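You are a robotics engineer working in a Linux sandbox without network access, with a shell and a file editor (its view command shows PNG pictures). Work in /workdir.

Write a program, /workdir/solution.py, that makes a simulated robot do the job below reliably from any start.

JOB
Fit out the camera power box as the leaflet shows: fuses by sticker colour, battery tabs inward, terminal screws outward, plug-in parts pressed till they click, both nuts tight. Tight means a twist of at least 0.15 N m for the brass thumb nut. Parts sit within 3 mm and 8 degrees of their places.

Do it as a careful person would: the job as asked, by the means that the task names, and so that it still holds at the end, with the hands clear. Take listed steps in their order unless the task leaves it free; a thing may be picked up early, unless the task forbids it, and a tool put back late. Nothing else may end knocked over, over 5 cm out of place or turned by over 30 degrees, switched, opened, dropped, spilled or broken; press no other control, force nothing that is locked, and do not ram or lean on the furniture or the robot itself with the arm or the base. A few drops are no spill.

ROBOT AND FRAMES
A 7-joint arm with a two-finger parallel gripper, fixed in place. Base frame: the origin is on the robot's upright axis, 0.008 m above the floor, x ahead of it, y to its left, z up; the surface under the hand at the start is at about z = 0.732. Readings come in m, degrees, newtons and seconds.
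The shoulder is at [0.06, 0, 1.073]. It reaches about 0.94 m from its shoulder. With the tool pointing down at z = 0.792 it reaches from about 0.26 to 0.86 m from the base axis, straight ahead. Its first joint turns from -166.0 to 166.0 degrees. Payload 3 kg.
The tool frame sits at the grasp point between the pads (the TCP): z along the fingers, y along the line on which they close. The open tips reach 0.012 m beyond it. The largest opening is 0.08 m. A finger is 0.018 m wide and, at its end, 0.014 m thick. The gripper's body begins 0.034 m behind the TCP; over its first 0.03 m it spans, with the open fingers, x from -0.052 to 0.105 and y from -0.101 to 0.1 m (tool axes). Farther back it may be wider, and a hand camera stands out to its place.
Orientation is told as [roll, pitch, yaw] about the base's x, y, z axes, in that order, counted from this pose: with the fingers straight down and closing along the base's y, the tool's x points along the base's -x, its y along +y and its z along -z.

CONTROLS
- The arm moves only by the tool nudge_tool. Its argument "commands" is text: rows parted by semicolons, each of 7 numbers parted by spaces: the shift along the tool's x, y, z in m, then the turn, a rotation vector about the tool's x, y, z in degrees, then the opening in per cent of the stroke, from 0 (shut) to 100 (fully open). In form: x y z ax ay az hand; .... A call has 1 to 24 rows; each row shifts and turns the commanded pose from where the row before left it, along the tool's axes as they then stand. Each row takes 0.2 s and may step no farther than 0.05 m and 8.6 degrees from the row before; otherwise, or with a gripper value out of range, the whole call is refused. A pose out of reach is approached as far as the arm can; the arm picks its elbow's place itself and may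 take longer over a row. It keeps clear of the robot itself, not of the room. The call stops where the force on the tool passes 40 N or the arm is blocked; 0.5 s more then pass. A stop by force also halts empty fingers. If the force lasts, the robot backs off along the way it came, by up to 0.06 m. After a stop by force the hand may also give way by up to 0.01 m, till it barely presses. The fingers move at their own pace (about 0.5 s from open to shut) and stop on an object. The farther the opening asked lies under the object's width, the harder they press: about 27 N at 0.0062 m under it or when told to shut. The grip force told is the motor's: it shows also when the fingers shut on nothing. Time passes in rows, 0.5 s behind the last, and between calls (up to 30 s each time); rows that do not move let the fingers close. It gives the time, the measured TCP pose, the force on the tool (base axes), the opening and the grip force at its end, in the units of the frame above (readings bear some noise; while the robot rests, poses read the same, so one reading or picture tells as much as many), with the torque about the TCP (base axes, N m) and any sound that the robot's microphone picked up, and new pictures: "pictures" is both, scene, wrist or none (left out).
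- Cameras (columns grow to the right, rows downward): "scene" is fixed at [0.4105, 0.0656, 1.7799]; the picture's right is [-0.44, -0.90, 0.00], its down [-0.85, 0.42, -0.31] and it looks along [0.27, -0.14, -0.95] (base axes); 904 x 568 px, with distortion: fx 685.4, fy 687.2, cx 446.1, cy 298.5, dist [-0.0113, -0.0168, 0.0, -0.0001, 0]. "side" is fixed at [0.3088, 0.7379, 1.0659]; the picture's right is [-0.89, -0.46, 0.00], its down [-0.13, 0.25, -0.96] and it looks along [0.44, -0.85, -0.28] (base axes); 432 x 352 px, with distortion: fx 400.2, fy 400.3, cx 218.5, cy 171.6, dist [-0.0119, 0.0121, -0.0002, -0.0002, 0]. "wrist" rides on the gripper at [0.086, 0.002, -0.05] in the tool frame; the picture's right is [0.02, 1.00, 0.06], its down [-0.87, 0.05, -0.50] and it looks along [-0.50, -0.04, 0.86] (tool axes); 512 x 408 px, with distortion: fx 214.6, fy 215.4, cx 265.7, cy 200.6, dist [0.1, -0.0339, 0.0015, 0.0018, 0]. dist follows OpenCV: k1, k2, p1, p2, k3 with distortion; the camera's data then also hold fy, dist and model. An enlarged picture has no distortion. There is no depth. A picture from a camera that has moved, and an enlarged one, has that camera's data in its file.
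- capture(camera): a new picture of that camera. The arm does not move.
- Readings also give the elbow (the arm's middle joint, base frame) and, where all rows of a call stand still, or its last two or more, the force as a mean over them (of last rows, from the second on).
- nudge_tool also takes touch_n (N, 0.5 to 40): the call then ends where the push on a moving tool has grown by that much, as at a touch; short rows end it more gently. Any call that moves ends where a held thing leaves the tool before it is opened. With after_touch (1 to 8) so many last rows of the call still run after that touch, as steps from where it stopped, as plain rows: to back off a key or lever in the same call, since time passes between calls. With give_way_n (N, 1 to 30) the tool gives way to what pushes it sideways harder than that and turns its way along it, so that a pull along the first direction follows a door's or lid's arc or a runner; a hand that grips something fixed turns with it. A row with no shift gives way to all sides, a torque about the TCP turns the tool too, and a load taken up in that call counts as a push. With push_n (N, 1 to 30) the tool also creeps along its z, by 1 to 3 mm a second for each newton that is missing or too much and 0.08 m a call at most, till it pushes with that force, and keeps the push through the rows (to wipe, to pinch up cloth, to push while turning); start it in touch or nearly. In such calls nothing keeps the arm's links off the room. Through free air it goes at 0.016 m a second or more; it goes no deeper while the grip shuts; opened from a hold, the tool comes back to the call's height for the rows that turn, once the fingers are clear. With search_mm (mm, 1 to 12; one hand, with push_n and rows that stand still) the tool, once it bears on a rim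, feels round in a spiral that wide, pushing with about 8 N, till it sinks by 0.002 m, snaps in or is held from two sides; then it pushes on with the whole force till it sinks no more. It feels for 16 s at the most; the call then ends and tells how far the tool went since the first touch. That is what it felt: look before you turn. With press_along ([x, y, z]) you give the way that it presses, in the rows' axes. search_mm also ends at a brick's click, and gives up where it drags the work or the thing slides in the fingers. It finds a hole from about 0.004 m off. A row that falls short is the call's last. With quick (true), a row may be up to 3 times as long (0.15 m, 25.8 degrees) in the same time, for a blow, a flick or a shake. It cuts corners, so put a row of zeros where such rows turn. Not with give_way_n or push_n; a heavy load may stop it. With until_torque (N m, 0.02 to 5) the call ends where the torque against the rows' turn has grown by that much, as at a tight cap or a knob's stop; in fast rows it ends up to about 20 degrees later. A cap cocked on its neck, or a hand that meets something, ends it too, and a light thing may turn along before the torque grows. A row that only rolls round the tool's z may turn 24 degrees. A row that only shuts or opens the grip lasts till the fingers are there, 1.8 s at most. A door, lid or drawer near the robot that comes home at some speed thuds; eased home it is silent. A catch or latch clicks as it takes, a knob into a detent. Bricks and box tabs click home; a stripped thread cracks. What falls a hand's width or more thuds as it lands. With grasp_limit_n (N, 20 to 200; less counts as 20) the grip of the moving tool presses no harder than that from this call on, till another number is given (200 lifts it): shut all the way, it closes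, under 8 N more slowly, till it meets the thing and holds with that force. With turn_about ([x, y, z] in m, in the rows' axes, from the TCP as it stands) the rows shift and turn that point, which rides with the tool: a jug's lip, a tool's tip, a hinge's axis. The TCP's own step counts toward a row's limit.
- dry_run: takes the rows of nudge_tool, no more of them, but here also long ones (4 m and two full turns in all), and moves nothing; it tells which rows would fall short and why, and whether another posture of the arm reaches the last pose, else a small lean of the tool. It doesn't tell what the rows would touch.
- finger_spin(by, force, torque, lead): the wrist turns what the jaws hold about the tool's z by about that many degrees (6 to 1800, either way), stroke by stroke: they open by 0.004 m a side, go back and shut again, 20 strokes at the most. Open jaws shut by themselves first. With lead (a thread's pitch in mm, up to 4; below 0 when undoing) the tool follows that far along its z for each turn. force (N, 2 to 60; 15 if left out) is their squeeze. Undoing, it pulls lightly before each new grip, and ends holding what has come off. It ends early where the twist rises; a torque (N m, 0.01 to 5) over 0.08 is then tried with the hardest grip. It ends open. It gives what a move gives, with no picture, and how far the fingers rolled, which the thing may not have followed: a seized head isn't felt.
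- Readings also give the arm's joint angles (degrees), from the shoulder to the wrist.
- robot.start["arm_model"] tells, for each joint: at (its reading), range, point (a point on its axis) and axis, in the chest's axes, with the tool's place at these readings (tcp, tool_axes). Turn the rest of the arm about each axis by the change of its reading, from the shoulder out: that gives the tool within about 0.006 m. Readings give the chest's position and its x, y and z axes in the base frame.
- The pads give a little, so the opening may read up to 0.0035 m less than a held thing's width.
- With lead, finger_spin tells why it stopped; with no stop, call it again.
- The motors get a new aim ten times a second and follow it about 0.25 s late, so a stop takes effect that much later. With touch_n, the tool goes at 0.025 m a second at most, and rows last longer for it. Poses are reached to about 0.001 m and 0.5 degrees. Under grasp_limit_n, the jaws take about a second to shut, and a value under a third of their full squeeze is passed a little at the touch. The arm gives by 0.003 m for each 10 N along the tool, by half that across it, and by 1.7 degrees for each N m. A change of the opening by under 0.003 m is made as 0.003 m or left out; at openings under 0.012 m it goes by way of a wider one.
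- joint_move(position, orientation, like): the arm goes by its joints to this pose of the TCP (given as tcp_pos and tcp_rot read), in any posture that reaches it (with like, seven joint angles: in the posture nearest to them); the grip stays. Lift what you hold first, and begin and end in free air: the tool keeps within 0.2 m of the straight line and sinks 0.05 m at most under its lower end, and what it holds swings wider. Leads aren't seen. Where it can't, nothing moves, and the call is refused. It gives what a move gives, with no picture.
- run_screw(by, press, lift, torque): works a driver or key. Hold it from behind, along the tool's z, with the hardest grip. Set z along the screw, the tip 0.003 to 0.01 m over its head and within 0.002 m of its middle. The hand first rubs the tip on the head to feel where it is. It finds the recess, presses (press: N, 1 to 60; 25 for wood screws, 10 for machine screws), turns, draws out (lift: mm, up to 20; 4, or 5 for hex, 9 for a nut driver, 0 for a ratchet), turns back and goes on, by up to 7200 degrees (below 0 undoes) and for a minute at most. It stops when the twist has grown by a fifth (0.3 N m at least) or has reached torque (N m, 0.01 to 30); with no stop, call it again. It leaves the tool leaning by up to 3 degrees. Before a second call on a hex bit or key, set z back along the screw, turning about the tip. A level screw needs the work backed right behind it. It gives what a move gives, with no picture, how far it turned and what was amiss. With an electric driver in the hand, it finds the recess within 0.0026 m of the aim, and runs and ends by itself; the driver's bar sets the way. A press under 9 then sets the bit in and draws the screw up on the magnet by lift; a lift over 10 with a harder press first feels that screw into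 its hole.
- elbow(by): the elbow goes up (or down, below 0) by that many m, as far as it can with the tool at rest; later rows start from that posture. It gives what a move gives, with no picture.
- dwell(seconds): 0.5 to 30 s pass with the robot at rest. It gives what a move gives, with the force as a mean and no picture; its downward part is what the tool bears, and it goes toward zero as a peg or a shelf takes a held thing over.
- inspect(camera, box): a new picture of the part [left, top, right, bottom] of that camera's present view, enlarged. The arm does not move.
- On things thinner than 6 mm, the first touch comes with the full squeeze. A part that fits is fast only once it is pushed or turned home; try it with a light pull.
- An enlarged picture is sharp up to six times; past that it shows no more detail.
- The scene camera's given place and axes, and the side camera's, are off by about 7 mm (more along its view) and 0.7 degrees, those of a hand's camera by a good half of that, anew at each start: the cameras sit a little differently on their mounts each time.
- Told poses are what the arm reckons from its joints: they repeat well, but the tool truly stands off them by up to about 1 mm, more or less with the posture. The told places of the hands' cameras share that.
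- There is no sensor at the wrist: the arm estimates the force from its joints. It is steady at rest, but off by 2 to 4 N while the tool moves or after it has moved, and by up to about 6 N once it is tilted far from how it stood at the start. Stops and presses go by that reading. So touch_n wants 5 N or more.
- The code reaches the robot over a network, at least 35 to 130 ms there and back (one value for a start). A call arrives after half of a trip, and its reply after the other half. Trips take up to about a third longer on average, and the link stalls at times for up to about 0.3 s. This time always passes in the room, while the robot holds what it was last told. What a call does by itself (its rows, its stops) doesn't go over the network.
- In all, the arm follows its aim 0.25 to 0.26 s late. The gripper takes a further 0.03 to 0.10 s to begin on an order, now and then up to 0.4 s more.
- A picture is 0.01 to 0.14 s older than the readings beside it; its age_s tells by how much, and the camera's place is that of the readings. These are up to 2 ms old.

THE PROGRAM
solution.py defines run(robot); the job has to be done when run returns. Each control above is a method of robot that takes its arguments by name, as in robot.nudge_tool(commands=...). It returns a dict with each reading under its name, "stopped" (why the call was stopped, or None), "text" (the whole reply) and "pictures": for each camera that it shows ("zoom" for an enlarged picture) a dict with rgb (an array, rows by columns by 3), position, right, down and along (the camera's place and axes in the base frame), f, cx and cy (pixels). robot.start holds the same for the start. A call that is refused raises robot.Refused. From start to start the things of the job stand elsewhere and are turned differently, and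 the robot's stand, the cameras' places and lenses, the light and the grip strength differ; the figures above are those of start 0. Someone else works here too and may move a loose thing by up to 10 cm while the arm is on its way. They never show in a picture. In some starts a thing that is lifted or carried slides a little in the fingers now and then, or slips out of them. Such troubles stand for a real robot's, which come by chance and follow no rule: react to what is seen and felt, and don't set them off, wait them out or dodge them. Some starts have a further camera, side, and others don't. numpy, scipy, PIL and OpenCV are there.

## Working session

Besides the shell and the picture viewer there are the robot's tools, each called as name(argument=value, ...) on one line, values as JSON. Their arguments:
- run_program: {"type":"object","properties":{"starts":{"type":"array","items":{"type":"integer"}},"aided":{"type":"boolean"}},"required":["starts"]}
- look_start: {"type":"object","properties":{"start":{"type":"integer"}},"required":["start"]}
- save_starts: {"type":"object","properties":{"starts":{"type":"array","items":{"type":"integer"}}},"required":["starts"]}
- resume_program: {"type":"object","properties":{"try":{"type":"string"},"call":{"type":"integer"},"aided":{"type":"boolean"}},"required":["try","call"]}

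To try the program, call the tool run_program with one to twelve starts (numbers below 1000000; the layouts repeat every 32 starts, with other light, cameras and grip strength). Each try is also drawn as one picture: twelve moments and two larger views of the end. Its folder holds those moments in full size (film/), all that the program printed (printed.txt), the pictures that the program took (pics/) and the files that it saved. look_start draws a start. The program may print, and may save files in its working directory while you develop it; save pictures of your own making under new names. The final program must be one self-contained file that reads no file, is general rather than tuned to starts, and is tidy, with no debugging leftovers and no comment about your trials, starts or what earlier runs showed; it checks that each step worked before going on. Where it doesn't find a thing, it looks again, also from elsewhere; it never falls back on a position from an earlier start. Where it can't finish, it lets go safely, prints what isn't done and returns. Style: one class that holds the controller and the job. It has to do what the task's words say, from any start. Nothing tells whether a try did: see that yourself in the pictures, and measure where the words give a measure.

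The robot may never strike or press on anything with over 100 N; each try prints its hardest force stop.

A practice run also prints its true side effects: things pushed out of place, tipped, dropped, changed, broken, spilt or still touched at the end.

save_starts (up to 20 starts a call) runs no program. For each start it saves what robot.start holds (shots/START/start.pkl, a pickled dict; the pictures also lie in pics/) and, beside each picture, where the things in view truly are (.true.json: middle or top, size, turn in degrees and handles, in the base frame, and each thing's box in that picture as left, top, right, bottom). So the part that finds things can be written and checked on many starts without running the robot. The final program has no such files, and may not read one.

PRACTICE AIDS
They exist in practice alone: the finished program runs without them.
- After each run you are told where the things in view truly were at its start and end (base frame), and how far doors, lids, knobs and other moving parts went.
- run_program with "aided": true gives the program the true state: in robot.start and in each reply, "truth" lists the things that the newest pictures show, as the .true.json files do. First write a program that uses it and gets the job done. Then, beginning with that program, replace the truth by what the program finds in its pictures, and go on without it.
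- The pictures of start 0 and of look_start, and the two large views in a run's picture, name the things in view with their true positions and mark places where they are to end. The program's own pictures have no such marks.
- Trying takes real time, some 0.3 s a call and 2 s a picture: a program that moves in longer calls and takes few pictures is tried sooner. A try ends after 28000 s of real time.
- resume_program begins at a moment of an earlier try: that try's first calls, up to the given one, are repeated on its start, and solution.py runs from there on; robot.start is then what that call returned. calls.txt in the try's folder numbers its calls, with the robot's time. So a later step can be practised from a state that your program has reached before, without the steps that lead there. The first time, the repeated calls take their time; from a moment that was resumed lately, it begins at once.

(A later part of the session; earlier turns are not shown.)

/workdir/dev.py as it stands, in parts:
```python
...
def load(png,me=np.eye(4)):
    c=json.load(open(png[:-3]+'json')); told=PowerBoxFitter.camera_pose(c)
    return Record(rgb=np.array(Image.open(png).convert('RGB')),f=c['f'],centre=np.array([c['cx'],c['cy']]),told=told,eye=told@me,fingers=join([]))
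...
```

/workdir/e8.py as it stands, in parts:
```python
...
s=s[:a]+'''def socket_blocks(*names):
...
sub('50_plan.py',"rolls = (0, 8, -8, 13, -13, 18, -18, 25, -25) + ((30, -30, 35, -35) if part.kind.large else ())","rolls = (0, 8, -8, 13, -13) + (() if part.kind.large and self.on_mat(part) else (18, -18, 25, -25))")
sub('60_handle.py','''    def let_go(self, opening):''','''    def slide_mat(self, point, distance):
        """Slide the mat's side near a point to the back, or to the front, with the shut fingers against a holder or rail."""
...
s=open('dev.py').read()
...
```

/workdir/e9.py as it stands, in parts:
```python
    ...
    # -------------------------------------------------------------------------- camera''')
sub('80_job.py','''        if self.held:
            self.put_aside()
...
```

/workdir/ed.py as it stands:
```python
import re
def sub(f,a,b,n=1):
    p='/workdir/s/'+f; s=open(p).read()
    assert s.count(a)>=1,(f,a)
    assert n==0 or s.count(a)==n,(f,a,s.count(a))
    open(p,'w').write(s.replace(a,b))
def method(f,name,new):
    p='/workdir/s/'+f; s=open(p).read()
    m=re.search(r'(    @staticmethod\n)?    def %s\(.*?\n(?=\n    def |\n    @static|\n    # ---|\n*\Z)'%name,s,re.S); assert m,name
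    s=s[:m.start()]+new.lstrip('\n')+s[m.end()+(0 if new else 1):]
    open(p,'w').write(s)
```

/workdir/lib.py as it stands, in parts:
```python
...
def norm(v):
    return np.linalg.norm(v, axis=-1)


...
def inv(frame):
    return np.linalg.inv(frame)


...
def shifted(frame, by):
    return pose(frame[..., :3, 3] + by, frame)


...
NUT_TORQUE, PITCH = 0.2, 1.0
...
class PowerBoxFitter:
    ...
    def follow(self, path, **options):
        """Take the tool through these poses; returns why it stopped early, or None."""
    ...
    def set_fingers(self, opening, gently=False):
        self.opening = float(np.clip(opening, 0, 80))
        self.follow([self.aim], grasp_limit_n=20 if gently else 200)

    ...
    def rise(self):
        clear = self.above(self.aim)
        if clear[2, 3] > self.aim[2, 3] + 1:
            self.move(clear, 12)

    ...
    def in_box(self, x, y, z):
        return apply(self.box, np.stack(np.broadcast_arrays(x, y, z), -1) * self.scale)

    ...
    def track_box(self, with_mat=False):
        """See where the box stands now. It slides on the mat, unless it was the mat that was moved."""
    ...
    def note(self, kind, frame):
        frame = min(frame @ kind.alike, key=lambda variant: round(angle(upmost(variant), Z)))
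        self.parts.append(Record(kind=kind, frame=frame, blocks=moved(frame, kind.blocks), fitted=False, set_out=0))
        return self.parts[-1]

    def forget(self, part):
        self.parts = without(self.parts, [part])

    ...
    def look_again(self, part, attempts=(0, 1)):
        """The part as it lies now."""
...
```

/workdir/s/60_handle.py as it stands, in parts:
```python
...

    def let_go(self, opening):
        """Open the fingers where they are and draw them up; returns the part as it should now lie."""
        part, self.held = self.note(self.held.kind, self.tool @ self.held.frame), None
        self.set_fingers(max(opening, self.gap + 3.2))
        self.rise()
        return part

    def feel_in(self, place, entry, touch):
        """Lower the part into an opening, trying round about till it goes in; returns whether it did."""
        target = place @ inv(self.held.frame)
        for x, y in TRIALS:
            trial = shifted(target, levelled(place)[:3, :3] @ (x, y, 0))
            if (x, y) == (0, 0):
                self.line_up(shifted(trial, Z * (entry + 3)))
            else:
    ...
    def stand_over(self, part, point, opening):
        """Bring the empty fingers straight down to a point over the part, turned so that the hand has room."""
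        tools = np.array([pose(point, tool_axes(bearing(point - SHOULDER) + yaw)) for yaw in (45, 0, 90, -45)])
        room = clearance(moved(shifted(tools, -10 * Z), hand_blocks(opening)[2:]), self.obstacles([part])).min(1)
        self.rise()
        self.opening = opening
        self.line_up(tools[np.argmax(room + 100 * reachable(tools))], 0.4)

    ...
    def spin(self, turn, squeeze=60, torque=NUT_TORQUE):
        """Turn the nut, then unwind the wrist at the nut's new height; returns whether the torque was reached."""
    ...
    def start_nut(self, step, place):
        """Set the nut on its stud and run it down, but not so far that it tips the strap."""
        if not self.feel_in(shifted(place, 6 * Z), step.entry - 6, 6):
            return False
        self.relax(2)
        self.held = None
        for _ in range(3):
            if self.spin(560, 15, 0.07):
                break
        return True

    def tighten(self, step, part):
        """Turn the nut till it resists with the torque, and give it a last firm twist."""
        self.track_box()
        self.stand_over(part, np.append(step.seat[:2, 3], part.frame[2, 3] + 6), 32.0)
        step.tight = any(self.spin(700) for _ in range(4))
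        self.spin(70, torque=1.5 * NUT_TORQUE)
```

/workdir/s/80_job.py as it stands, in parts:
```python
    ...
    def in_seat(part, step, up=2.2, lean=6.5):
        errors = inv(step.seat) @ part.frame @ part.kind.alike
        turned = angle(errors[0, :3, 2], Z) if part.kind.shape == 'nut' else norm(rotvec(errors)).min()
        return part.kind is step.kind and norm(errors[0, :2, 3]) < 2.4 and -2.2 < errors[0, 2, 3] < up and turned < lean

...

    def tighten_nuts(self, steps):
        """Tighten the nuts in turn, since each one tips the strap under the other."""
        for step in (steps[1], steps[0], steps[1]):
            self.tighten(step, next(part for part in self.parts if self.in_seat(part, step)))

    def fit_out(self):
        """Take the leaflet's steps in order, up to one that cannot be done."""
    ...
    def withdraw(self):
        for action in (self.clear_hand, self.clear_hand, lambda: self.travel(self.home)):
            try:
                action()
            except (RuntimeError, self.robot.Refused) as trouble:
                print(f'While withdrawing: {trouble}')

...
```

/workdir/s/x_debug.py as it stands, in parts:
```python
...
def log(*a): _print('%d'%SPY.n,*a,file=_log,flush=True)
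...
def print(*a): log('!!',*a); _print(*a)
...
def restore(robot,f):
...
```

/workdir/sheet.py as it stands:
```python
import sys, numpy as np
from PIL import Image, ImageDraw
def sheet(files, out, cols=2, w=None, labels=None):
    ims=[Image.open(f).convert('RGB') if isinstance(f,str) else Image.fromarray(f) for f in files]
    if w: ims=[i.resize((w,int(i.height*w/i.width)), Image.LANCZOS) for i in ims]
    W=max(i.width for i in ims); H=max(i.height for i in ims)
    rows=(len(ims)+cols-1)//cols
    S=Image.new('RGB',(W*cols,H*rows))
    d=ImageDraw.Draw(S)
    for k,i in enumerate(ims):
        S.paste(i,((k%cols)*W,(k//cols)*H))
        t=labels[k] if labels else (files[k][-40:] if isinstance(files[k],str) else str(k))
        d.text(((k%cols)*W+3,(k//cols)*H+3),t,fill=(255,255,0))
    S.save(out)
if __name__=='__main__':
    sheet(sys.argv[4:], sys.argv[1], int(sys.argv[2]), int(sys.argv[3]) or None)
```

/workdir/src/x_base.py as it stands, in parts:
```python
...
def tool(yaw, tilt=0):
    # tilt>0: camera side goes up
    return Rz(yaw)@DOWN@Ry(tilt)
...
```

resume_program(try="059_start97", call=638)

```text
start 97: the program ran to its end; ended at 1384 s after 8 calls; force stops 0; side effects: the hand isn't clear of psu fuse0; picture: runs/061_start97/film.png
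truly, at the start (base frame, m): stand-by battery middle [0.758, 0.395, 0.783], turned 81.0 degrees; battery strap middle [0.657, 0.307, 0.769], turned 114.0 degrees; orange fuse middle [0.238, 0.795, 0.76], turned -145.0 degrees; terminal block middle [0.214, 0.584, 0.765], turned -5.0 degrees; purple fuse middle [0.152, 0.817, 0.751], turned 107.0 degrees; terminal block middle [0.251, 0.672, 0.765], turned -128.0 degrees; red fuse middle [0.3, 0.685, 0.769], turned -44.0 degrees; terminal block middle [0.179, 0.56, 0.756], turned -57.0 degrees; red fuse middle [0.324, 0.661, 0.769], turned -44.0 degrees; terminal block middle [0.271, 0.629, 0.765], turned 90.0 degrees; orange fuse middle [0.29, 0.66, 0.76], turned 66.0 degrees; terminal block middle [0.115, 0.794, 0.756], turned -105.0 degrees; purple fuse middle [0.199, 0.752, 0.76], turned -163.0 degrees; terminal block middle [0.111, 0.621, 0.756], turned -155.0 degrees; relay middle [0.541, 0.327, 0.771], turned -112.0 degrees; supply module middle [0.335, 0.825, 0.772], turned -35.0 degrees
truly, at the end (base frame, m): stand-by battery middle [0.554, 0.529, 0.786], turned -45.0 degrees; battery strap middle [0.555, 0.53, 0.814], turned 136.0 degrees; orange fuse middle [0.374, 0.61, 0.784], turned -45.0 degrees; terminal block middle [0.214, 0.584, 0.765], turned -5.0 degrees; purple fuse middle [0.152, 0.817, 0.751], turned 107.0 degrees; terminal block middle [0.251, 0.672, 0.765], turned -128.0 degrees; red fuse middle [0.419, 0.565, 0.784], turned -44.0 degrees; terminal block middle [0.179, 0.56, 0.756], turned -57.0 degrees; red fuse middle [0.442, 0.542, 0.784], turned -44.0 degrees; terminal block middle [0.271, 0.629, 0.765], turned 90.0 degrees; orange fuse middle [0.29, 0.66, 0.76], turned 66.0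 degrees; terminal block middle [0.115, 0.794, 0.756], turned -105.0 degrees; purple fuse middle [0.396, 0.587, 0.784], turned -44.0 degrees; terminal block middle [0.111, 0.621, 0.756], turned -155.0 degrees; relay middle [0.517, 0.438, 0.786], turned -134.0 degrees; supply module middle [0.447, 0.635, 0.776], turned -45.0 degrees
[0.3701, 0.6107, 0.7976] [0.1, 0.3, -134.7] [-5.4, 1.9, 2.7] 0.0126 0.1 []
[0.3727, 0.6083, 0.7977] [0.5, 0.2, -134.8] [-1.9, -1.6, 3.3] 0.0036 20.3 []
[0.3707, 0.6102, 0.7978] [0.3, 0.4, -134.7] [-2.8, 5.2, -0.7] 0.0117 0.1 []
[0.3726, 0.6079, 0.7979] [0.2, 0.4, -134.6] [-1.8, -0.6, -0.4] 0.0036 16.6 []
[0.3731, 0.6089, 0.7978] [0.1, 0.7, -134.6] [0.8, 1.3, -0.8] 0.0126 0.0 []
```

```bash
cd /workdir && python - <<'E'
from ed import *
method('60_handle.py','let_go','''    def let_go(self, opening):
        """Open the fingers, anew while a pad is caught on the part, and rise; returns the part as it should lie."""
        part, self.held = self.note(self.held.kind, self.tool @ self.held.frame), None
        start, opening = self.tool, max(opening, self.gap + 3.2)
        self.set_fingers(opening)
        for _ in range(4):
            if norm((self.tool - start)[:2, 3]) < 1.8 or norm(self.force) < 4:
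                break
            self.set_fingers(0, gently=True)
            self.follow([shifted(self.aim, Z)])
            self.set_fingers(opening)
        self.rise()
        return part
''')
method('60_handle.py','tighten','''    def tighten(self, step, part):
        """Turn the nut till it resists with the torque, and give it a last firm twist; returns whether it did."""
        self.track_box()
        self.stand_over(part, np.append(step.seat[:2, 3], part.frame[2, 3] + 6), 32.0)
        tight = any(self.spin(700) for _ in range(4))
        self.spin(70, torque=1.5 * NUT_TORQUE)
        return tight
''')
sub('60_handle.py','self.spin(560, 15, 0.07)','self.spin(600, 15, 0.07)')
method('80_job.py','tighten_nuts','''    def tighten_nuts(self, steps):
        """Tighten the nuts in turn and twice over, since each one tips the strap under the other."""
        for last_round, step in itertools.product((False, True), reversed(steps)):
            nut = next(part for part in self.parts if self.in_seat(part, step))
            step.tight = self.tighten(step, nut) and last_round
''')
E
cat > s/x_t.py <<'E'
def run(robot):
    import glob
    f=[x for x in sorted(glob.glob('/workdir/runs/059_start97/*_state.pkl')) if int(x.split('/')[-1][:4])<638][-1]
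    j=restore(robot,f); j.aim=j.tool.copy(); j.opening=j.gap
    j.set_fingers(0,gently=True); j.aim=j.tool.copy()
    st=j.groups[5][0]; j.forget(min(j.parts,key=lambda p:norm(p.frame[:3,3]-j.in_box(-326,65,-12))))
    j.held=Record(kind=st.kind,frame=inv(j.tool)@st.seat); j.tr=[]
    p=j.let_go(12.6); log([f for z,f in j.tr]); j.tr=None; j.look_again(p)
    j.tighten_nuts(j.groups[3]); log([s.tight for s in j.groups[3]]); j.withdraw()
E
./mk s/x_t.py
```

```text
1924 solution.py
```

resume_program(try="059_start97", call=638)

```text
start 97: the program ran to its end; ended at 1531 s after 60 calls; force stops 0; side effects: none; picture: runs/062_start97/film.png
truly, at the start (base frame, m): stand-by battery middle [0.758, 0.395, 0.783], turned 81.0 degrees; battery strap middle [0.657, 0.307, 0.769], turned 114.0 degrees; orange fuse middle [0.238, 0.795, 0.76], turned -145.0 degrees; terminal block middle [0.214, 0.584, 0.765], turned -5.0 degrees; purple fuse middle [0.152, 0.817, 0.751], turned 107.0 degrees; terminal block middle [0.251, 0.672, 0.765], turned -128.0 degrees; red fuse middle [0.3, 0.685, 0.769], turned -44.0 degrees; terminal block middle [0.179, 0.56, 0.756], turned -57.0 degrees; red fuse middle [0.324, 0.661, 0.769], turned -44.0 degrees; terminal block middle [0.271, 0.629, 0.765], turned 90.0 degrees; orange fuse middle [0.29, 0.66, 0.76], turned 66.0 degrees; terminal block middle [0.115, 0.794, 0.756], turned -105.0 degrees; purple fuse middle [0.199, 0.752, 0.76], turned -163.0 degrees; terminal block middle [0.111, 0.621, 0.756], turned -155.0 degrees; relay middle [0.541, 0.327, 0.771], turned -112.0 degrees; supply module middle [0.335, 0.825, 0.772], turned -35.0 degrees
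truly, at the end (base frame, m): stand-by battery middle [0.554, 0.529, 0.786], turned -45.0 degrees; battery strap middle [0.555, 0.53, 0.814], turned 135.0 degrees; orange fuse middle [0.374, 0.61, 0.784], turned -45.0 degrees; terminal block middle [0.214, 0.584, 0.765], turned -5.0 degrees; purple fuse middle [0.152, 0.817, 0.751], turned 107.0 degrees; terminal block middle [0.251, 0.672, 0.765], turned -128.0 degrees; red fuse middle [0.419, 0.565, 0.784], turned -44.0 degrees; terminal block middle [0.179, 0.56, 0.756], turned -57.0 degrees; red fuse middle [0.442, 0.542, 0.784], turned -44.0 degrees; terminal block middle [0.271, 0.629, 0.765], turned 90.0 degrees; orange fuse middle [0.29, 0.66, 0.76], turned 66.0 degrees; terminal block middle [0.115, 0.794, 0.756], turned -105.0 degrees; purple fuse middle [0.396, 0.587, 0.784], turned -44.0 degrees; terminal block middle [0.111, 0.621, 0.756], turned -155.0 degrees; relay middle [0.517, 0.438, 0.786], turned -134.0 degrees; supply module middle [0.447, 0.635, 0.776], turned -45.0 degrees
```

```bash
cd /workdir && ./mk; cat runs/062_start97/log.txt | cut -c1-330
```

```text
1915 solution.py
588 [array([-3.4,  4.4, -0.9]), array([ 0.7,  0.3, -1. ]), array([-1.5, -2.6, -0.6]), array([ 0.6,  0.4, -1.6]), array([ 1.5, -0.2, -0.4])]
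592   study [-85.  22.  16.] orange fuse 0.75 up [0.0, -0.0, 1.0] moved [0.3 0.1 1.7] 0
596   BOX [0.64, -0.21] 0.07 0.79
601     spin 700 ['2.0'] ['stopped: the twist at the wrist rose to the torque asked for']
603     spin 70 ['1.0'] ['stopped: the twist at the wrist rose to the torque asked for']
608   BOX [0.17, -0.01] -0.1 0.77
614     spin 700 ['2.0'] ['stopped: the twist at the wrist rose to the torque asked for']
616     spin 70 ['2.0'] ['stopped: the twist at the wrist rose to the torque asked for']
621   BOX [-0.28, -0.03] 0.05 0.79
627     spin 700 ['2.0'] ['stopped: the twist at the wrist rose to the torque asked for']
629     spin 70 ['70.0'] []
634   BOX [0.15, 0.1] -0.06 0.79
637     spin 700 ['11.0'] ['stopped: the twist at the wrist rose to the torque asked for']
639     spin 70 ['70.0'] []
640 [True, True]
```

```bash
cd /workdir && ./mk final && awk 'length>120' solution.py | wc -l && python -m pyflakes solution.py 2>&1 | head; grep -n "open(\|pickle\|truth\|print(" solution.py; grep -n "^ *#" solution.py | cut -c1-150; sed -n 1,45p solution.py; rm -rf s_bak9; cp -r s s_bak9
```

```text
1817 solution.py
0
python3.13: No module named pyflakes
1772:                print(f'Trying again: {trouble}')
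1798:                print(f'While withdrawing: {trouble}')
1813:        print(f'Not done: {", ".join(left)}.' if left else 'The power box is fitted out.')
26:# The least gap that a plan leaves round each of the hand's blocks.
30:# ------------------------------------------------------------------------------ geometry
158:# A set of blocks is an array (n, 3, 5): three axes, the centre and the half sizes of each.
239:# A set of edges is an array (n, 4, 3): a point, the edge's direction and the normals of its two faces.
278:# ------------------------------------------------------------------------------ pictures
416:# ------------------------------------------------------------------------------ the kit
425:# Sockets, holders and the strap's rails as x, y, outer width, outer depth and the height of the rim.
437:# The middles of the wide pictures that cover the mat and the table round it.
441:# Where to try a part that does not go in at once, along its own x and y.
564:    # -------------------------------------------------------------------------- controller
702:    # -------------------------------------------------------------------------- camera
755:    # -------------------------------------------------------------------------- the box
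915:    # -------------------------------------------------------------------------- seeing the parts
1055:    # -------------------------------------------------------------------------- keeping track of the parts
1167:    # -------------------------------------------------------------------------- planning a move
1408:    # -------------------------------------------------------------------------- handling
1475:        # A push bends the arm down, which would pin the mat to the table unless the hand rises as it takes the load.
1592:    # -------------------------------------------------------------------------- the job
"""Fits out the camera power box.

Lengths are in mm, angles in degrees, and poses are 4 x 4 matrices in the base frame.
The box frame has its origin in the middle of the sticker row on top of the board, x to the
right and y to the back. Sizes are nominal; the kit's true scale is measured at run time.
"""
import itertools
from collections import Counter
from types import SimpleNamespace as Record

import cv2
import numpy as np
from scipy import ndimage
from scipy.optimize import least_squares
from scipy.spatial import cKDTree
from scipy.spatial.transform import Rotation

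X, Y, Z = np.eye(3)
DOWN = np.diag([-1.0, 1.0, -1.0])
SHOULDER = np.array([60.0, 0.0, 1073.0])
FULL_STRETCH = 719.0
SHUT = 1.0
CORNERS = np.array(list(itertools.product((-1.0, 1.0), repeat=3)))
PAD = np.array([(x, 0, z) for x in np.linspace(-8.25, 8.25, 16) for z in np.linspace(-6.5, 11.5, 17)])

# The least gap that a plan leaves round each of the hand's blocks.
MARGINS = (0.5, 0.5, 1, 1, 1, 2, 1.2, 4, 1)


# ------------------------------------------------------------------------------ geometry

def norm(v):
    return np.linalg.norm(v, axis=-1)


def unit(v):
    return v / np.maximum(norm(v), 1e-9)[..., None]


def rot(vector):
    return Rotation.from_rotvec(np.array(vector, float), degrees=True).as_matrix()


def spins(count):
    return rot(np.arange(count)[:, None] * Z * 360 / count)
```

run_program(starts=[22,23,24,25,26,27,28,29,30,31])

```text
start 22: the program ran to its end; ended at 2239 s after 1070 calls; force stops 0; side effects: none; picture: runs/063_start22/film.png
truly, at the start (base frame, m): stand-by battery middle [0.793, -0.209, 0.782], turned -68.0 degrees; battery strap middle [0.67, -0.17, 0.767], turned -103.0 degrees; orange fuse middle [0.671, 0.322, 0.759], turned 49.0 degrees; terminal block middle [0.476, 0.377, 0.755], turned 81.0 degrees; purple fuse middle [0.712, 0.514, 0.75], turned 103.0 degrees; terminal block middle [0.496, 0.295, 0.755], turned -132.0 degrees; red fuse middle [0.678, 0.36, 0.759], turned 115.0 degrees; terminal block middle [0.507, 0.384, 0.758], turned 99.0 degrees; red fuse middle [0.661, 0.265, 0.768], turned -86.0 degrees; terminal block middle [0.535, 0.312, 0.764], turned 100.0 degrees; orange fuse middle [0.703, 0.323, 0.759], turned -104.0 degrees; terminal block middle [0.572, 0.458, 0.764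], turned -95.0 degrees; purple fuse middle [0.675, 0.471, 0.759], turned 170.0 degrees; terminal block middle [0.604, 0.323, 0.764], turned 57.0 degrees; relay middle [0.585, -0.129, 0.77], turned -11.0 degrees; supply module middle [0.775, 0.328, 0.771], turned -92.0 degrees
truly, at the end (base frame, m): stand-by battery middle [0.747, 0.015, 0.785], turned -86.0 degrees; battery strap middle [0.748, 0.014, 0.813], turned -86.0 degrees; orange fuse middle [0.664, 0.195, 0.783], turned -86.0 degrees; terminal block middle [0.634, 0.032, 0.782], turned -86.0 degrees; purple fuse middle [0.666, 0.163, 0.783], turned -86.0 degrees; terminal block middle [0.63, 0.096, 0.782], turned -86.0 degrees; red fuse middle [0.671, 0.099, 0.783], turned -86.0 degrees; terminal block middle [0.623, 0.192, 0.782], turned -86.0 degrees; red fuse middle [0.669, 0.131, 0.783], turned -86.0 degrees; terminal block middle [0.627, 0.128, 0.782], turned -86.0 degrees; orange fuse middle [0.673, 0.067, 0.783], turned -86.0 degrees; terminal block middle [0.632, 0.064, 0.782], turned -86.0 degrees; purple fuse middle [0.676, 0.035, 0.783], turned -86.0 degrees; terminal block middle [0.625, 0.16, 0.782], turned -86.0 degrees; relay middle [0.659, -0.029, 0.784], turned -86.0 degrees; supply module middle [0.736, 0.165, 0.776], turned 94.0 degrees
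The power box is fitted out.

start 23: the program ran to its end; ended at 2375 s after 1109 calls; force stops 0; side effects: none; picture: runs/063_start23/film.png
truly, at the start (base frame, m): stand-by battery middle [0.827, 0.369, 0.775], turned 136.0 degrees; battery strap middle [0.733, 0.322, 0.762], turned 138.0 degrees; orange fuse middle [0.339, 0.705, 0.761], turned -42.0 degrees; terminal block middle [0.296, 0.564, 0.758], turned 152.0 degrees; purple fuse middle [0.337, 0.735, 0.753], turned 29.0 degrees; terminal block middle [0.142, 0.687, 0.748], turned -34.0 degrees; red fuse middle [0.392, 0.658, 0.761], turned -42.0 degrees; terminal block middle [0.264, 0.64, 0.758], turned 121.0 degrees; red fuse middle [0.418, 0.634, 0.761], turned -42.0 degrees; terminal block middle [0.201, 0.732, 0.748], turned 173.0 degrees; orange fuse middle [0.294, 0.736, 0.753], turned 159.0 degrees; terminal block middle [0.39, 0.609, 0.758], turned 95.0 degrees; purple fuse middle [0.232, 0.794, 0.743], turned 170.0 degrees; terminal block middle [0.335, 0.575, 0.758], turned -47.0 degrees; relay middle [0.653, 0.268, 0.764], turned -108.0 degrees; supply module middle [0.446, 0.784, 0.765], turned 167.0 degrees
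truly, at the end (base frame, m): stand-by battery middle [0.652, 0.502, 0.779], turned -43.0 degrees; battery strap middle [0.652, 0.503, 0.807], turned 137.0 degrees; orange fuse middle [0.466, 0.579, 0.776], turned -43.0 degrees; terminal block middle [0.485, 0.504, 0.776], turned -43.0 degrees; purple fuse middle [0.49, 0.557, 0.776], turned -43.0 degrees; terminal block middle [0.556, 0.437, 0.776], turned -43.0 degrees; red fuse middle [0.537, 0.512, 0.776], turned -43.0 degrees; terminal block middle [0.508, 0.481, 0.776], turned -43.0 degrees; red fuse middle [0.514, 0.534, 0.776], turned -43.0 degrees; terminal block middle [0.532, 0.459, 0.776], turned -43.0 degrees; orange fuse middle [0.561, 0.49, 0.776], turned -43.0 degrees; terminal block middle [0.437, 0.548, 0.776], turned -43.0 degrees; purple fuse middle [0.584, 0.468, 0.776], turned -43.0 degrees; terminal block middle [0.461, 0.526, 0.776], turned -43.0 degrees; relay middle [0.616, 0.408, 0.778], turned -133.0 degrees; supply module middle [0.54, 0.606, 0.769], turned -44.0 degrees
Trying again: no way was found to take the purple fuse
Trying again: the terminal slipped out of the fingers
The power box is fitted out.

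start 24: the program ran to its end; ended at 1068 s after 608 calls; force stops 0; side effects: none; picture: runs/063_start24/film.png
truly, at the start (base frame, m): stand-by battery middle [0.824, 0.287, 0.773], turned 53.0 degrees; battery strap middle [0.697, 0.256, 0.76], turned -51.0 degrees; orange fuse middle [0.352, 0.701, 0.759], turned -51.0 degrees; terminal block middle [0.254, 0.633, 0.756], turned -172.0 degrees; purple fuse middle [0.372, 0.795, 0.751], turned 8.0 degrees; terminal block middle [0.193, 0.735, 0.746], turned -71.0 degrees; red fuse middle [0.396, 0.647, 0.759], turned -51.0 degrees; terminal block middle [0.223, 0.744, 0.746], turned -76.0 degrees; red fuse middle [0.418, 0.62, 0.759], turned -51.0 degrees; terminal block middle [0.261, 0.547, 0.746], turned -6.0 degrees; orange fuse middle [0.374, 0.674, 0.759], turned -51.0 degrees; terminal block middle [0.277, 0.589, 0.756], turned 144.0 degrees; purple fuse middle [0.328, 0.749, 0.751], turned -131.0 degrees; terminal block middle [0.317, 0.591, 0.756], turned -15.0 degrees; relay middle [0.585, 0.241, 0.762], turned -28.0 degrees; supply module middle [0.426, 0.775, 0.763], turned 105.0 degrees
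truly, at the end (base frame, m): stand-by battery middle [0.824, 0.287, 0.773], turned 53.0 degrees; battery strap middle [0.697, 0.256, 0.76], turned -51.0 degrees; orange fuse middle [0.352, 0.701, 0.759], turned -51.0 degrees; terminal block middle [0.254, 0.633, 0.756], turned -172.0 degrees; purple fuse middle [0.372, 0.795, 0.751], turned 8.0 degrees; terminal block middle [0.193, 0.735, 0.746], turned -71.0 degrees; red fuse middle [0.396, 0.647, 0.759], turned -51.0 degrees; terminal block middle [0.223, 0.744, 0.746], turned -76.0 degrees; red fuse middle [0.418, 0.62, 0.759], turned -51.0 degrees; terminal block middle [0.261, 0.547, 0.746], turned -6.0 degrees; orange fuse middle [0.374, 0.674, 0.759], turned -51.0 degrees; terminal block middle [0.277, 0.589, 0.756], turned 144.0 degrees; purple fuse middle [0.328, 0.749, 0.751], turned -131.0 degrees; terminal block middle [0.317, 0.591, 0.756], turned -15.0 degrees; relay middle [0.585, 0.241, 0.762], turned -28.0 degrees; supply module middle [0.426, 0.775, 0.763], turned 105.0 degrees
Trying again: a move was stopped at the limits of the joints
Trying again: a move was stopped at the limits of the joints
Trying again: a move was stopped at the limits of the joints
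Trying again: a move was stopped at the limits of the joints
Trying again: a move was stopped at the limits of the joints
Trying again: the hand met something on its way down
Trying again: a move was stopped at the limits of the joints
Trying again: a move was stopped at the limits of the joints
Trying again: a move was stopped at the limits of the joints
Trying again: a move was stopped at the limits of the joints
Trying again: a move was stopped at the limits of the joints
Trying again: a move was stopped at the limits of the joints
Not done: supply, battery, strap, nut, nut, relay, orange fuse, purple fuse, red fuse, red fuse, orange fuse, purple fuse, terminal, terminal, terminal, terminal, terminal, terminal, tightening a nut, tightening a nut.

start 25: the program ran to its end; ended at 2629 s after 1293 calls; force stops 0; side effects: none; picture: runs/063_start25/film.png
truly, at the start (base frame, m): stand-by battery middle [0.7, -0.418, 0.782], turned 122.0 degrees; battery strap middle [0.609, -0.426, 0.766], turned 114.0 degrees; orange fuse middle [0.729, 0.156, 0.759], turned -28.0 degrees; terminal block middle [0.575, 0.142, 0.764], turned -99.0 degrees; purple fuse middle [0.748, 0.263, 0.754], turned 98.0 degrees; terminal block middle [0.596, 0.225, 0.764], turned 130.0 degrees; red fuse middle [0.733, 0.206, 0.759], turned -27.0 degrees; terminal block middle [0.656, 0.072, 0.764], turned -64.0 degrees; red fuse middle [0.691, 0.047, 0.767], turned -97.0 degrees; terminal block middle [0.666, 0.278, 0.754], turned -76.0 degrees; orange fuse middle [0.726, 0.093, 0.759], turned -163.0 degrees; terminal block middle [0.659, 0.036, 0.764], turned -147.0 degrees; purple fuse middle [0.711, 0.256, 0.759], turned 2.0 degrees; terminal block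 middle [0.649, 0.2, 0.764], turned -168.0 degrees; relay middle [0.542, -0.332, 0.77], turned -44.0 degrees; supply module middle [0.839, 0.114, 0.771], turned 122.0 degrees
truly, at the end (base frame, m): stand-by battery middle [0.729, -0.223, 0.786], turned -97.0 degrees; battery strap middle [0.729, -0.223, 0.815], turned 83.0 degrees; orange fuse middle [0.664, -0.156, 0.783], turned 83.0 degrees; terminal block middle [0.618, -0.183, 0.783], turned -96.0 degrees; purple fuse middle [0.676, -0.058, 0.783], turned -97.0 degrees; terminal block middle [0.622, -0.151, 0.783], turned -97.0 degrees; red fuse middle [0.668, -0.123, 0.783], turned -97.0 degrees; terminal block middle [0.633, -0.052, 0.783], turned -96.0 degrees; red fuse middle [0.672, -0.09, 0.783], turned -97.0 degrees; terminal block middle [0.63, -0.085, 0.783], turned -96.0 degrees; orange fuse middle [0.68, -0.025, 0.783], turned -97.0 degrees; terminal block middle [0.637, -0.02, 0.783], turned -97.0 degrees; purple fuse middle [0.66, -0.188, 0.783], turned -97.0 degrees; terminal block middle [0.626, -0.118, 0.783], turned -97.0 degrees; relay middle [0.631, -0.25, 0.784], turned -97.0 degrees; supply module middle [0.747, -0.069, 0.775], turned 83.0 degrees
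Trying again: the orange fuse slipped out of the fingers
Trying again: the fingers did not get round the purple fuse
Trying again: the red fuse slipped out of the fingers
Trying again: the fingers did not get round the purple fuse
Trying again: the red fuse slipped out of the fingers
Trying again: the fingers did not get round the purple fuse
Trying again: the fingers did not get round the purple fuse
Trying again: the terminal slipped out of the fingers
The power box is fitted out.

start 26: the program ran to its end; ended at 2557 s after 1180 calls; force stops 0; side effects: none; picture: runs/063_start26/film.png
truly, at the start (base frame, m): stand-by battery middle [0.806, -0.189, 0.786], turned 114.0 degrees; battery strap middle [0.673, -0.198, 0.772], turned 112.0 degrees; orange fuse middle [0.671, 0.363, 0.762], turned 38.0 degrees; terminal block middle [0.504, 0.452, 0.767], turned 138.0 degrees; purple fuse middle [0.616, 0.289, 0.762], turned 152.0 degrees; terminal block middle [0.48, 0.375, 0.76], turned 132.0 degrees; red fuse middle [0.668, 0.398, 0.762], turned 98.0 degrees; terminal block middle [0.584, 0.384, 0.767], turned 11.0 degrees; red fuse middle [0.648, 0.275, 0.771], turned -85.0 degrees; terminal block middle [0.53, 0.328, 0.767], turned -150.0 degrees; orange fuse middle [0.641, 0.348, 0.771], turned -85.0 degrees; terminal block middle [0.575, 0.247, 0.767], turned 101.0 degrees; purple fuse middle [0.658, 0.447, 0.762], turned 165.0 degrees; terminal block middle [0.582, 0.466, 0.767], turned 93.0 degrees; relay middle [0.642, -0.27, 0.774], turned 89.0 degrees; supply module middle [0.764, 0.34, 0.775], turned 1.0 degrees
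truly, at the end (base frame, m): stand-by battery middle [0.743, 0.012, 0.789], turned -85.0 degrees; battery strap middle [0.743, 0.014, 0.819], turned 95.0 degrees; orange fuse middle [0.665, 0.067, 0.787], turned -85.0 degrees; terminal block middle [0.621, 0.063, 0.786], turned -84.0 degrees; purple fuse middle [0.668, 0.033, 0.787], turned -85.0 degrees; terminal block middle [0.624, 0.029, 0.786], turned -85.0 degrees; red fuse middle [0.662, 0.1, 0.787], turned 95.0 degrees; terminal block middle [0.612, 0.163, 0.786], turned -84.0 degrees; red fuse middle [0.658, 0.134, 0.787], turned -85.0 degrees; terminal block middle [0.615, 0.13, 0.786], turned -84.0 degrees; orange fuse middle [0.652, 0.201, 0.787], turned -85.0 degrees; terminal block middle [0.609, 0.197, 0.786], turned -85.0 degrees; purple fuse middle [0.656, 0.167, 0.787], turned -85.0 degrees; terminal block middle [0.618, 0.096, 0.786], turned -84.0 degrees; relay middle [0.651, -0.035, 0.788], turned 5.0 degrees; supply module middle [0.729, 0.171, 0.779], turned -85.0 degrees
Trying again: the purple fuse slipped out of the fingers
Trying again: the fingers did not get round the orange fuse
Trying again: the red fuse slipped out of the fingers
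Trying again: the fuse did not go into the holder
The power box is fitted out.

start 27: the program ran to its end; ended at 2200 s after 989 calls; force stops 0; side effects: none; picture: runs/063_start27/film.png
truly, at the start (base frame, m): stand-by battery middle [0.811, 0.287, 0.766], turned -65.0 degrees; battery strap middle [0.773, 0.186, 0.753], turned -47.0 degrees; orange fuse middle [0.393, 0.707, 0.744], turned -171.0 degrees; terminal block middle [0.28, 0.644, 0.74], turned 108.0 degrees; purple fuse middle [0.411, 0.653, 0.744], turned -58.0 degrees; terminal block middle [0.446, 0.501, 0.749], turned 175.0 degrees; red fuse middle [0.448, 0.553, 0.752], turned -47.0 degrees; terminal block middle [0.222, 0.608, 0.74], turned 173.0 degrees; red fuse middle [0.472, 0.528, 0.752], turned -47.0 degrees; terminal block middle [0.292, 0.562, 0.749], turned 74.0 degrees; orange fuse middle [0.457, 0.609, 0.744], turned 156.0 degrees; terminal block middle [0.396, 0.551, 0.749], turned 31.0 degrees; purple fuse middle [0.373, 0.677, 0.744], turned -97.0 degrees; terminal block middle [0.335, 0.44, 0.74], turned 135.0 degrees; relay middle [0.737, 0.089, 0.755], turned -169.0 degrees; supply module middle [0.527, 0.682, 0.756], turned 174.0 degrees
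truly, at the end (base frame, m): stand-by battery middle [0.693, 0.389, 0.77], turned -47.0 degrees; battery strap middle [0.694, 0.39, 0.797], turned -47.0 degrees; orange fuse middle [0.604, 0.383, 0.767], turned -47.0 degrees; terminal block middle [0.552, 0.379, 0.767], turned -47.0 degrees; purple fuse middle [0.625, 0.36, 0.767], turned -47.0 degrees; terminal block middle [0.487, 0.448, 0.767], turned -46.0 degrees; red fuse middle [0.582, 0.406, 0.767], turned -47.0 degrees; terminal block middle [0.574, 0.356, 0.767], turned -47.0 degrees; red fuse middle [0.561, 0.43, 0.767], turned -47.0 degrees; terminal block middle [0.595, 0.333, 0.767], turned -47.0 degrees; orange fuse middle [0.517, 0.476, 0.767], turned -47.0 degrees; terminal block middle [0.509, 0.425, 0.767], turned -47.0 degrees; purple fuse middle [0.539, 0.453, 0.767], turned -47.0 degrees; terminal block middle [0.531, 0.402, 0.767], turned -47.0 degrees; relay middle [0.652, 0.3, 0.768], turned 133.0 degrees; supply module middle [0.591, 0.498, 0.76], turned 133.0 degrees
The power box is fitted out.

start 28: the program ran to its end; ended at 2182 s after 1007 calls; force stops 0; side effects: none; picture: runs/063_start28/film.png
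truly, at the start (base frame, m): stand-by battery middle [0.897, 0.269, 0.771], turned -14.0 degrees; battery strap middle [0.773, 0.25, 0.758], turned -29.0 degrees; orange fuse middle [0.431, 0.734, 0.748], turned 101.0 degrees; terminal block middle [0.348, 0.505, 0.746], turned 147.0 degrees; purple fuse middle [0.405, 0.644, 0.748], turned 66.0 degrees; terminal block middle [0.363, 0.629, 0.753], turned 32.0 degrees; red fuse middle [0.454, 0.616, 0.757], turned 132.0 degrees; terminal block middle [0.26, 0.659, 0.753], turned 109.0 degrees; red fuse middle [0.478, 0.59, 0.757], turned -46.0 degrees; terminal block middle [0.325, 0.717, 0.753], turned 125.0 degrees; orange fuse middle [0.477, 0.648, 0.748], turned -167.0 degrees; terminal block middle [0.281, 0.577, 0.747], turned 178.0 degrees; purple fuse middle [0.379, 0.694, 0.757], turned -46.0 degrees; terminal block middle [0.366, 0.532, 0.753], turned 121.0 degrees; relay middle [0.812, 0.3, 0.76], turned -23.0 degrees; supply module middle [0.498, 0.7, 0.761], turned 144.0 degrees
truly, at the end (base frame, m): stand-by battery middle [0.703, 0.446, 0.775], turned -46.0 degrees; battery strap middle [0.704, 0.445, 0.804], turned -46.0 degrees; orange fuse middle [0.611, 0.438, 0.773], turned -46.0 degrees; terminal block middle [0.58, 0.408, 0.772], turned -46.0 degrees; purple fuse middle [0.633, 0.414, 0.772], turned -46.0 degrees; terminal block middle [0.534, 0.455, 0.772], turned -46.0 degrees; red fuse middle [0.587, 0.461, 0.772], turned 134.0 degrees; terminal block middle [0.557, 0.431, 0.772], turned -46.0 degrees; red fuse middle [0.564, 0.485, 0.773], turned -46.0 degrees; terminal block middle [0.511, 0.478, 0.772], turned -45.0 degrees; orange fuse middle [0.519, 0.532, 0.772], turned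 -46.0 degrees; terminal block middle [0.603, 0.384, 0.772], turned -46.0 degrees; purple fuse middle [0.541, 0.508, 0.773], turned -46.0 degrees; terminal block middle [0.488, 0.502, 0.772], turned -46.0 degrees; relay middle [0.663, 0.351, 0.774], turned -46.0 degrees; supply module middle [0.595, 0.556, 0.765], turned 134.0 degrees
Trying again: the fingers did not take the nut
The power box is fitted out.

start 29: the program ran to its end; ended at 2318 s after 1077 calls; force stops 0; side effects: none; picture: runs/063_start29/film.png
truly, at the start (base frame, m): stand-by battery middle [0.765, -0.319, 0.778], turned 172.0 degrees; battery strap middle [0.641, -0.339, 0.765], turned -65.0 degrees; orange fuse middle [0.718, 0.214, 0.764], turned -96.0 degrees; terminal block middle [0.62, 0.195, 0.761], turned 47.0 degrees; purple fuse middle [0.768, 0.279, 0.756], turned -71.0 degrees; terminal block middle [0.658, 0.194, 0.761], turned -172.0 degrees; red fuse middle [0.711, 0.145, 0.764], turned -96.0 degrees; terminal block middle [0.703, 0.349, 0.751], turned 99.0 degrees; red fuse middle [0.749, 0.161, 0.756], turned 59.0 degrees; terminal block middle [0.562, 0.255, 0.751], turned 167.0 degrees; orange fuse middle [0.694, 0.233, 0.756], turned -9.0 degrees; terminal block middle [0.678, 0.28, 0.761], turned 0.0 degrees; purple fuse middle [0.8, 0.285, 0.756], turned 11.0 degrees; terminal block middle [0.607, 0.259, 0.761], turned -69.0 degrees; relay middle [0.572, -0.307, 0.767], turned -77.0 degrees; supply module middle [0.85, 0.172, 0.768], turned -98.0 degrees
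truly, at the end (base frame, m): stand-by battery middle [0.748, -0.152, 0.782], turned -96.0 degrees; battery strap middle [0.749, -0.153, 0.81], turned -96.0 degrees; orange fuse middle [0.698, 0.04, 0.779], turned -96.0 degrees; terminal block middle [0.654, 0.012, 0.779], turned -96.0 degrees; purple fuse middle [0.695, 0.008, 0.779], turned -96.0 degrees; terminal block middle [0.657, 0.044, 0.779], turned -96.0 degrees; red fuse middle [0.691, -0.024, 0.78], turned -96.0 degrees; terminal block middle [0.65, -0.02, 0.779], turned -96.0 degrees; red fuse middle [0.689, -0.056, 0.779], turned -96.0 degrees; terminal block middle [0.64, -0.115, 0.779], turned -97.0 degrees; orange fuse middle [0.685, -0.088, 0.779], turned -96.0 degrees; terminal block middle [0.647, -0.052, 0.779], turned -96.0 degrees; purple fuse middle [0.682, -0.12, 0.779], turned 84.0 degrees; terminal block middle [0.644, -0.083, 0.779], turned -96.0 degrees; relay middle [0.653, -0.18, 0.78], turned -96.0 degrees; supply module middle [0.764, -0.002, 0.772], turned -96.0 degrees
Trying again: the fingers did not take the nut
Trying again: the purple fuse slipped out of the fingers
The power box is fitted out.

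start 30: the program ran to its end; ended at 2205 s after 998 calls; force stops 2, the hardest at 40 N; side effects: none; picture: runs/063_start30/film.png
truly, at the start (base frame, m): stand-by battery middle [0.77, -0.338, 0.775], turned -37.0 degrees; battery strap middle [0.678, -0.332, 0.763], turned 103.0 degrees; orange fuse middle [0.699, 0.291, 0.754], turned -57.0 degrees; terminal block middle [0.537, 0.391, 0.749], turned 83.0 degrees; purple fuse middle [0.726, 0.392, 0.744], turned -136.0 degrees; terminal block middle [0.555, 0.211, 0.758], turned -175.0 degrees; red fuse middle [0.68, 0.2, 0.754], turned 80.0 degrees; terminal block middle [0.652, 0.161, 0.758], turned 90.0 degrees; red fuse middle [0.717, 0.203, 0.754], turned -163.0 degrees; terminal block middle [0.632, 0.377, 0.749], turned 136.0 degrees; orange fuse middle [0.654, 0.248, 0.754], turned -28.0 degrees; terminal block middle [0.553, 0.33, 0.758], turned 2.0 degrees; purple fuse middle [0.719, 0.343, 0.754], turned -56.0 degrees; terminal block middle [0.589, 0.208, 0.758], turned 6.0 degrees; relay middle [0.707, -0.289, 0.764], turned 93.0 degrees; supply module middle [0.799, 0.217, 0.765], turned 102.0 degrees
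truly, at the end (base frame, m): stand-by battery middle [0.75, -0.102, 0.779], turned -90.0 degrees; battery strap middle [0.75, -0.102, 0.807], turned 91.0 degrees; orange fuse middle [0.681, -0.046, 0.776], turned -89.0 degrees; terminal block middle [0.639, -0.015, 0.776], turned -90.0 degrees; purple fuse middle [0.679, 0.048, 0.777], turned -89.0 degrees; terminal block middle [0.639, 0.016, 0.776], turned -89.0 degrees; red fuse middle [0.68, -0.015, 0.777], turned -89.0 degrees; terminal block middle [0.638, 0.079, 0.776], turned -90.0 degrees; red fuse middle [0.68, 0.017, 0.777], turned -89.0 degrees; terminal block middle [0.64, -0.078, 0.776], turned -89.0 degrees; orange fuse middle [0.679, 0.08, 0.777], turned -90.0 degrees; terminal block middle [0.64, -0.047, 0.776], turned -89.0 degrees; purple fuse middle [0.681, -0.078, 0.776], turned -89.0 degrees; terminal block middle [0.639, 0.048, 0.776], turned -90.0 degrees; relay middle [0.66, -0.14, 0.778], turned 1.0 degrees; supply module middle [0.748, 0.046, 0.769], turned 90.0 degrees
Trying again: the nut slipped out of the fingers
Trying again: the terminal slipped out of the fingers
The power box is fitted out.

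start 31: the program ran to its end; ended at 2348 s after 1039 calls; force stops 1, the hardest at 40 N; side effects: none; picture: runs/063_start31/film.png
truly, at the start (base frame, m): stand-by battery middle [0.883, 0.288, 0.775], turned 79.0 degrees; battery strap middle [0.768, 0.218, 0.758], turned 86.0 degrees; orange fuse middle [0.358, 0.658, 0.752], turned 143.0 degrees; terminal block middle [0.397, 0.622, 0.757], turned 78.0 degrees; purple fuse middle [0.391, 0.778, 0.752], turned -155.0 degrees; terminal block middle [0.326, 0.67, 0.757], turned 160.0 degrees; red fuse middle [0.474, 0.555, 0.752], turned 39.0 degrees; terminal block middle [0.219, 0.661, 0.748], turned -66.0 degrees; red fuse middle [0.41, 0.675, 0.752], turned 24.0 degrees; terminal block middle [0.278, 0.614, 0.757], turned 130.0 degrees; orange fuse middle [0.429, 0.626, 0.76], turned -46.0 degrees; terminal block middle [0.407, 0.587, 0.757], turned 91.0 degrees; purple fuse middle [0.462, 0.643, 0.752], turned 57.0 degrees; terminal block middle [0.417, 0.493, 0.761], turned 127.0 degrees; relay middle [0.652, 0.218, 0.763], turned 148.0 degrees; supply module middle [0.473, 0.695, 0.764], turned 137.0 degrees
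truly, at the end (base frame, m): stand-by battery middle [0.705, 0.435, 0.778], turned -46.0 degrees; battery strap middle [0.707, 0.435, 0.807], turned 134.0 degrees; orange fuse middle [0.615, 0.429, 0.776], turned 134.0 degrees; terminal block middle [0.562, 0.423, 0.775], turned -47.0 degrees; purple fuse middle [0.548, 0.499, 0.776], turned -46.0 degrees; terminal block middle [0.54, 0.447, 0.775], turned -46.0 degrees; red fuse middle [0.57, 0.476, 0.776], turned -47.0 degrees; terminal block middle [0.584, 0.4, 0.775], turned -46.0 degrees; red fuse middle [0.593, 0.452, 0.776], turned -46.0 degrees; terminal block middle [0.607, 0.376, 0.775], turned -47.0 degrees; orange fuse middle [0.526, 0.522, 0.776], turned -46.0 degrees; terminal block middle [0.517, 0.47, 0.775], turned -46.0 degrees; purple fuse middle [0.637, 0.405, 0.776], turned -46.0 degrees; terminal block middle [0.495, 0.493, 0.775], turned -47.0 degrees; relay middle [0.665, 0.344, 0.776], turned -137.0 degrees; supply module middle [0.601, 0.545, 0.768], turned 134.0 degrees
The power box is fitted out.
```

```bash
cd /workdir && ./mk && cat > q5.py <<'E'
import sys
from dev import *
# the last wide picture of the box in each run
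ims=[];labs=[]
for r in sorted(glob.glob('runs/%s_*'%sys.argv[1])):
    fs=sorted(glob.glob(r+'/pics/*_zoom.png'),key=lambda p:int(p.split('/')[-1].split('_')[0]))
    f=[f for f in fs[-16:] if json.load(open(f[:-3]+'json'))['f']<400][-1]
    ims.append(np.array(Image.open(f).convert('RGB').rotate(180))); labs.append(r[5:])
sheet(ims,'t.png',4,470,labs)
E
python q5.py 063; python -c "
from PIL import Image; print(Image.open('/workdir/runs/063_start22/film.png').size)"
```

```text
1915 solution.py
(1280, 1000)
```

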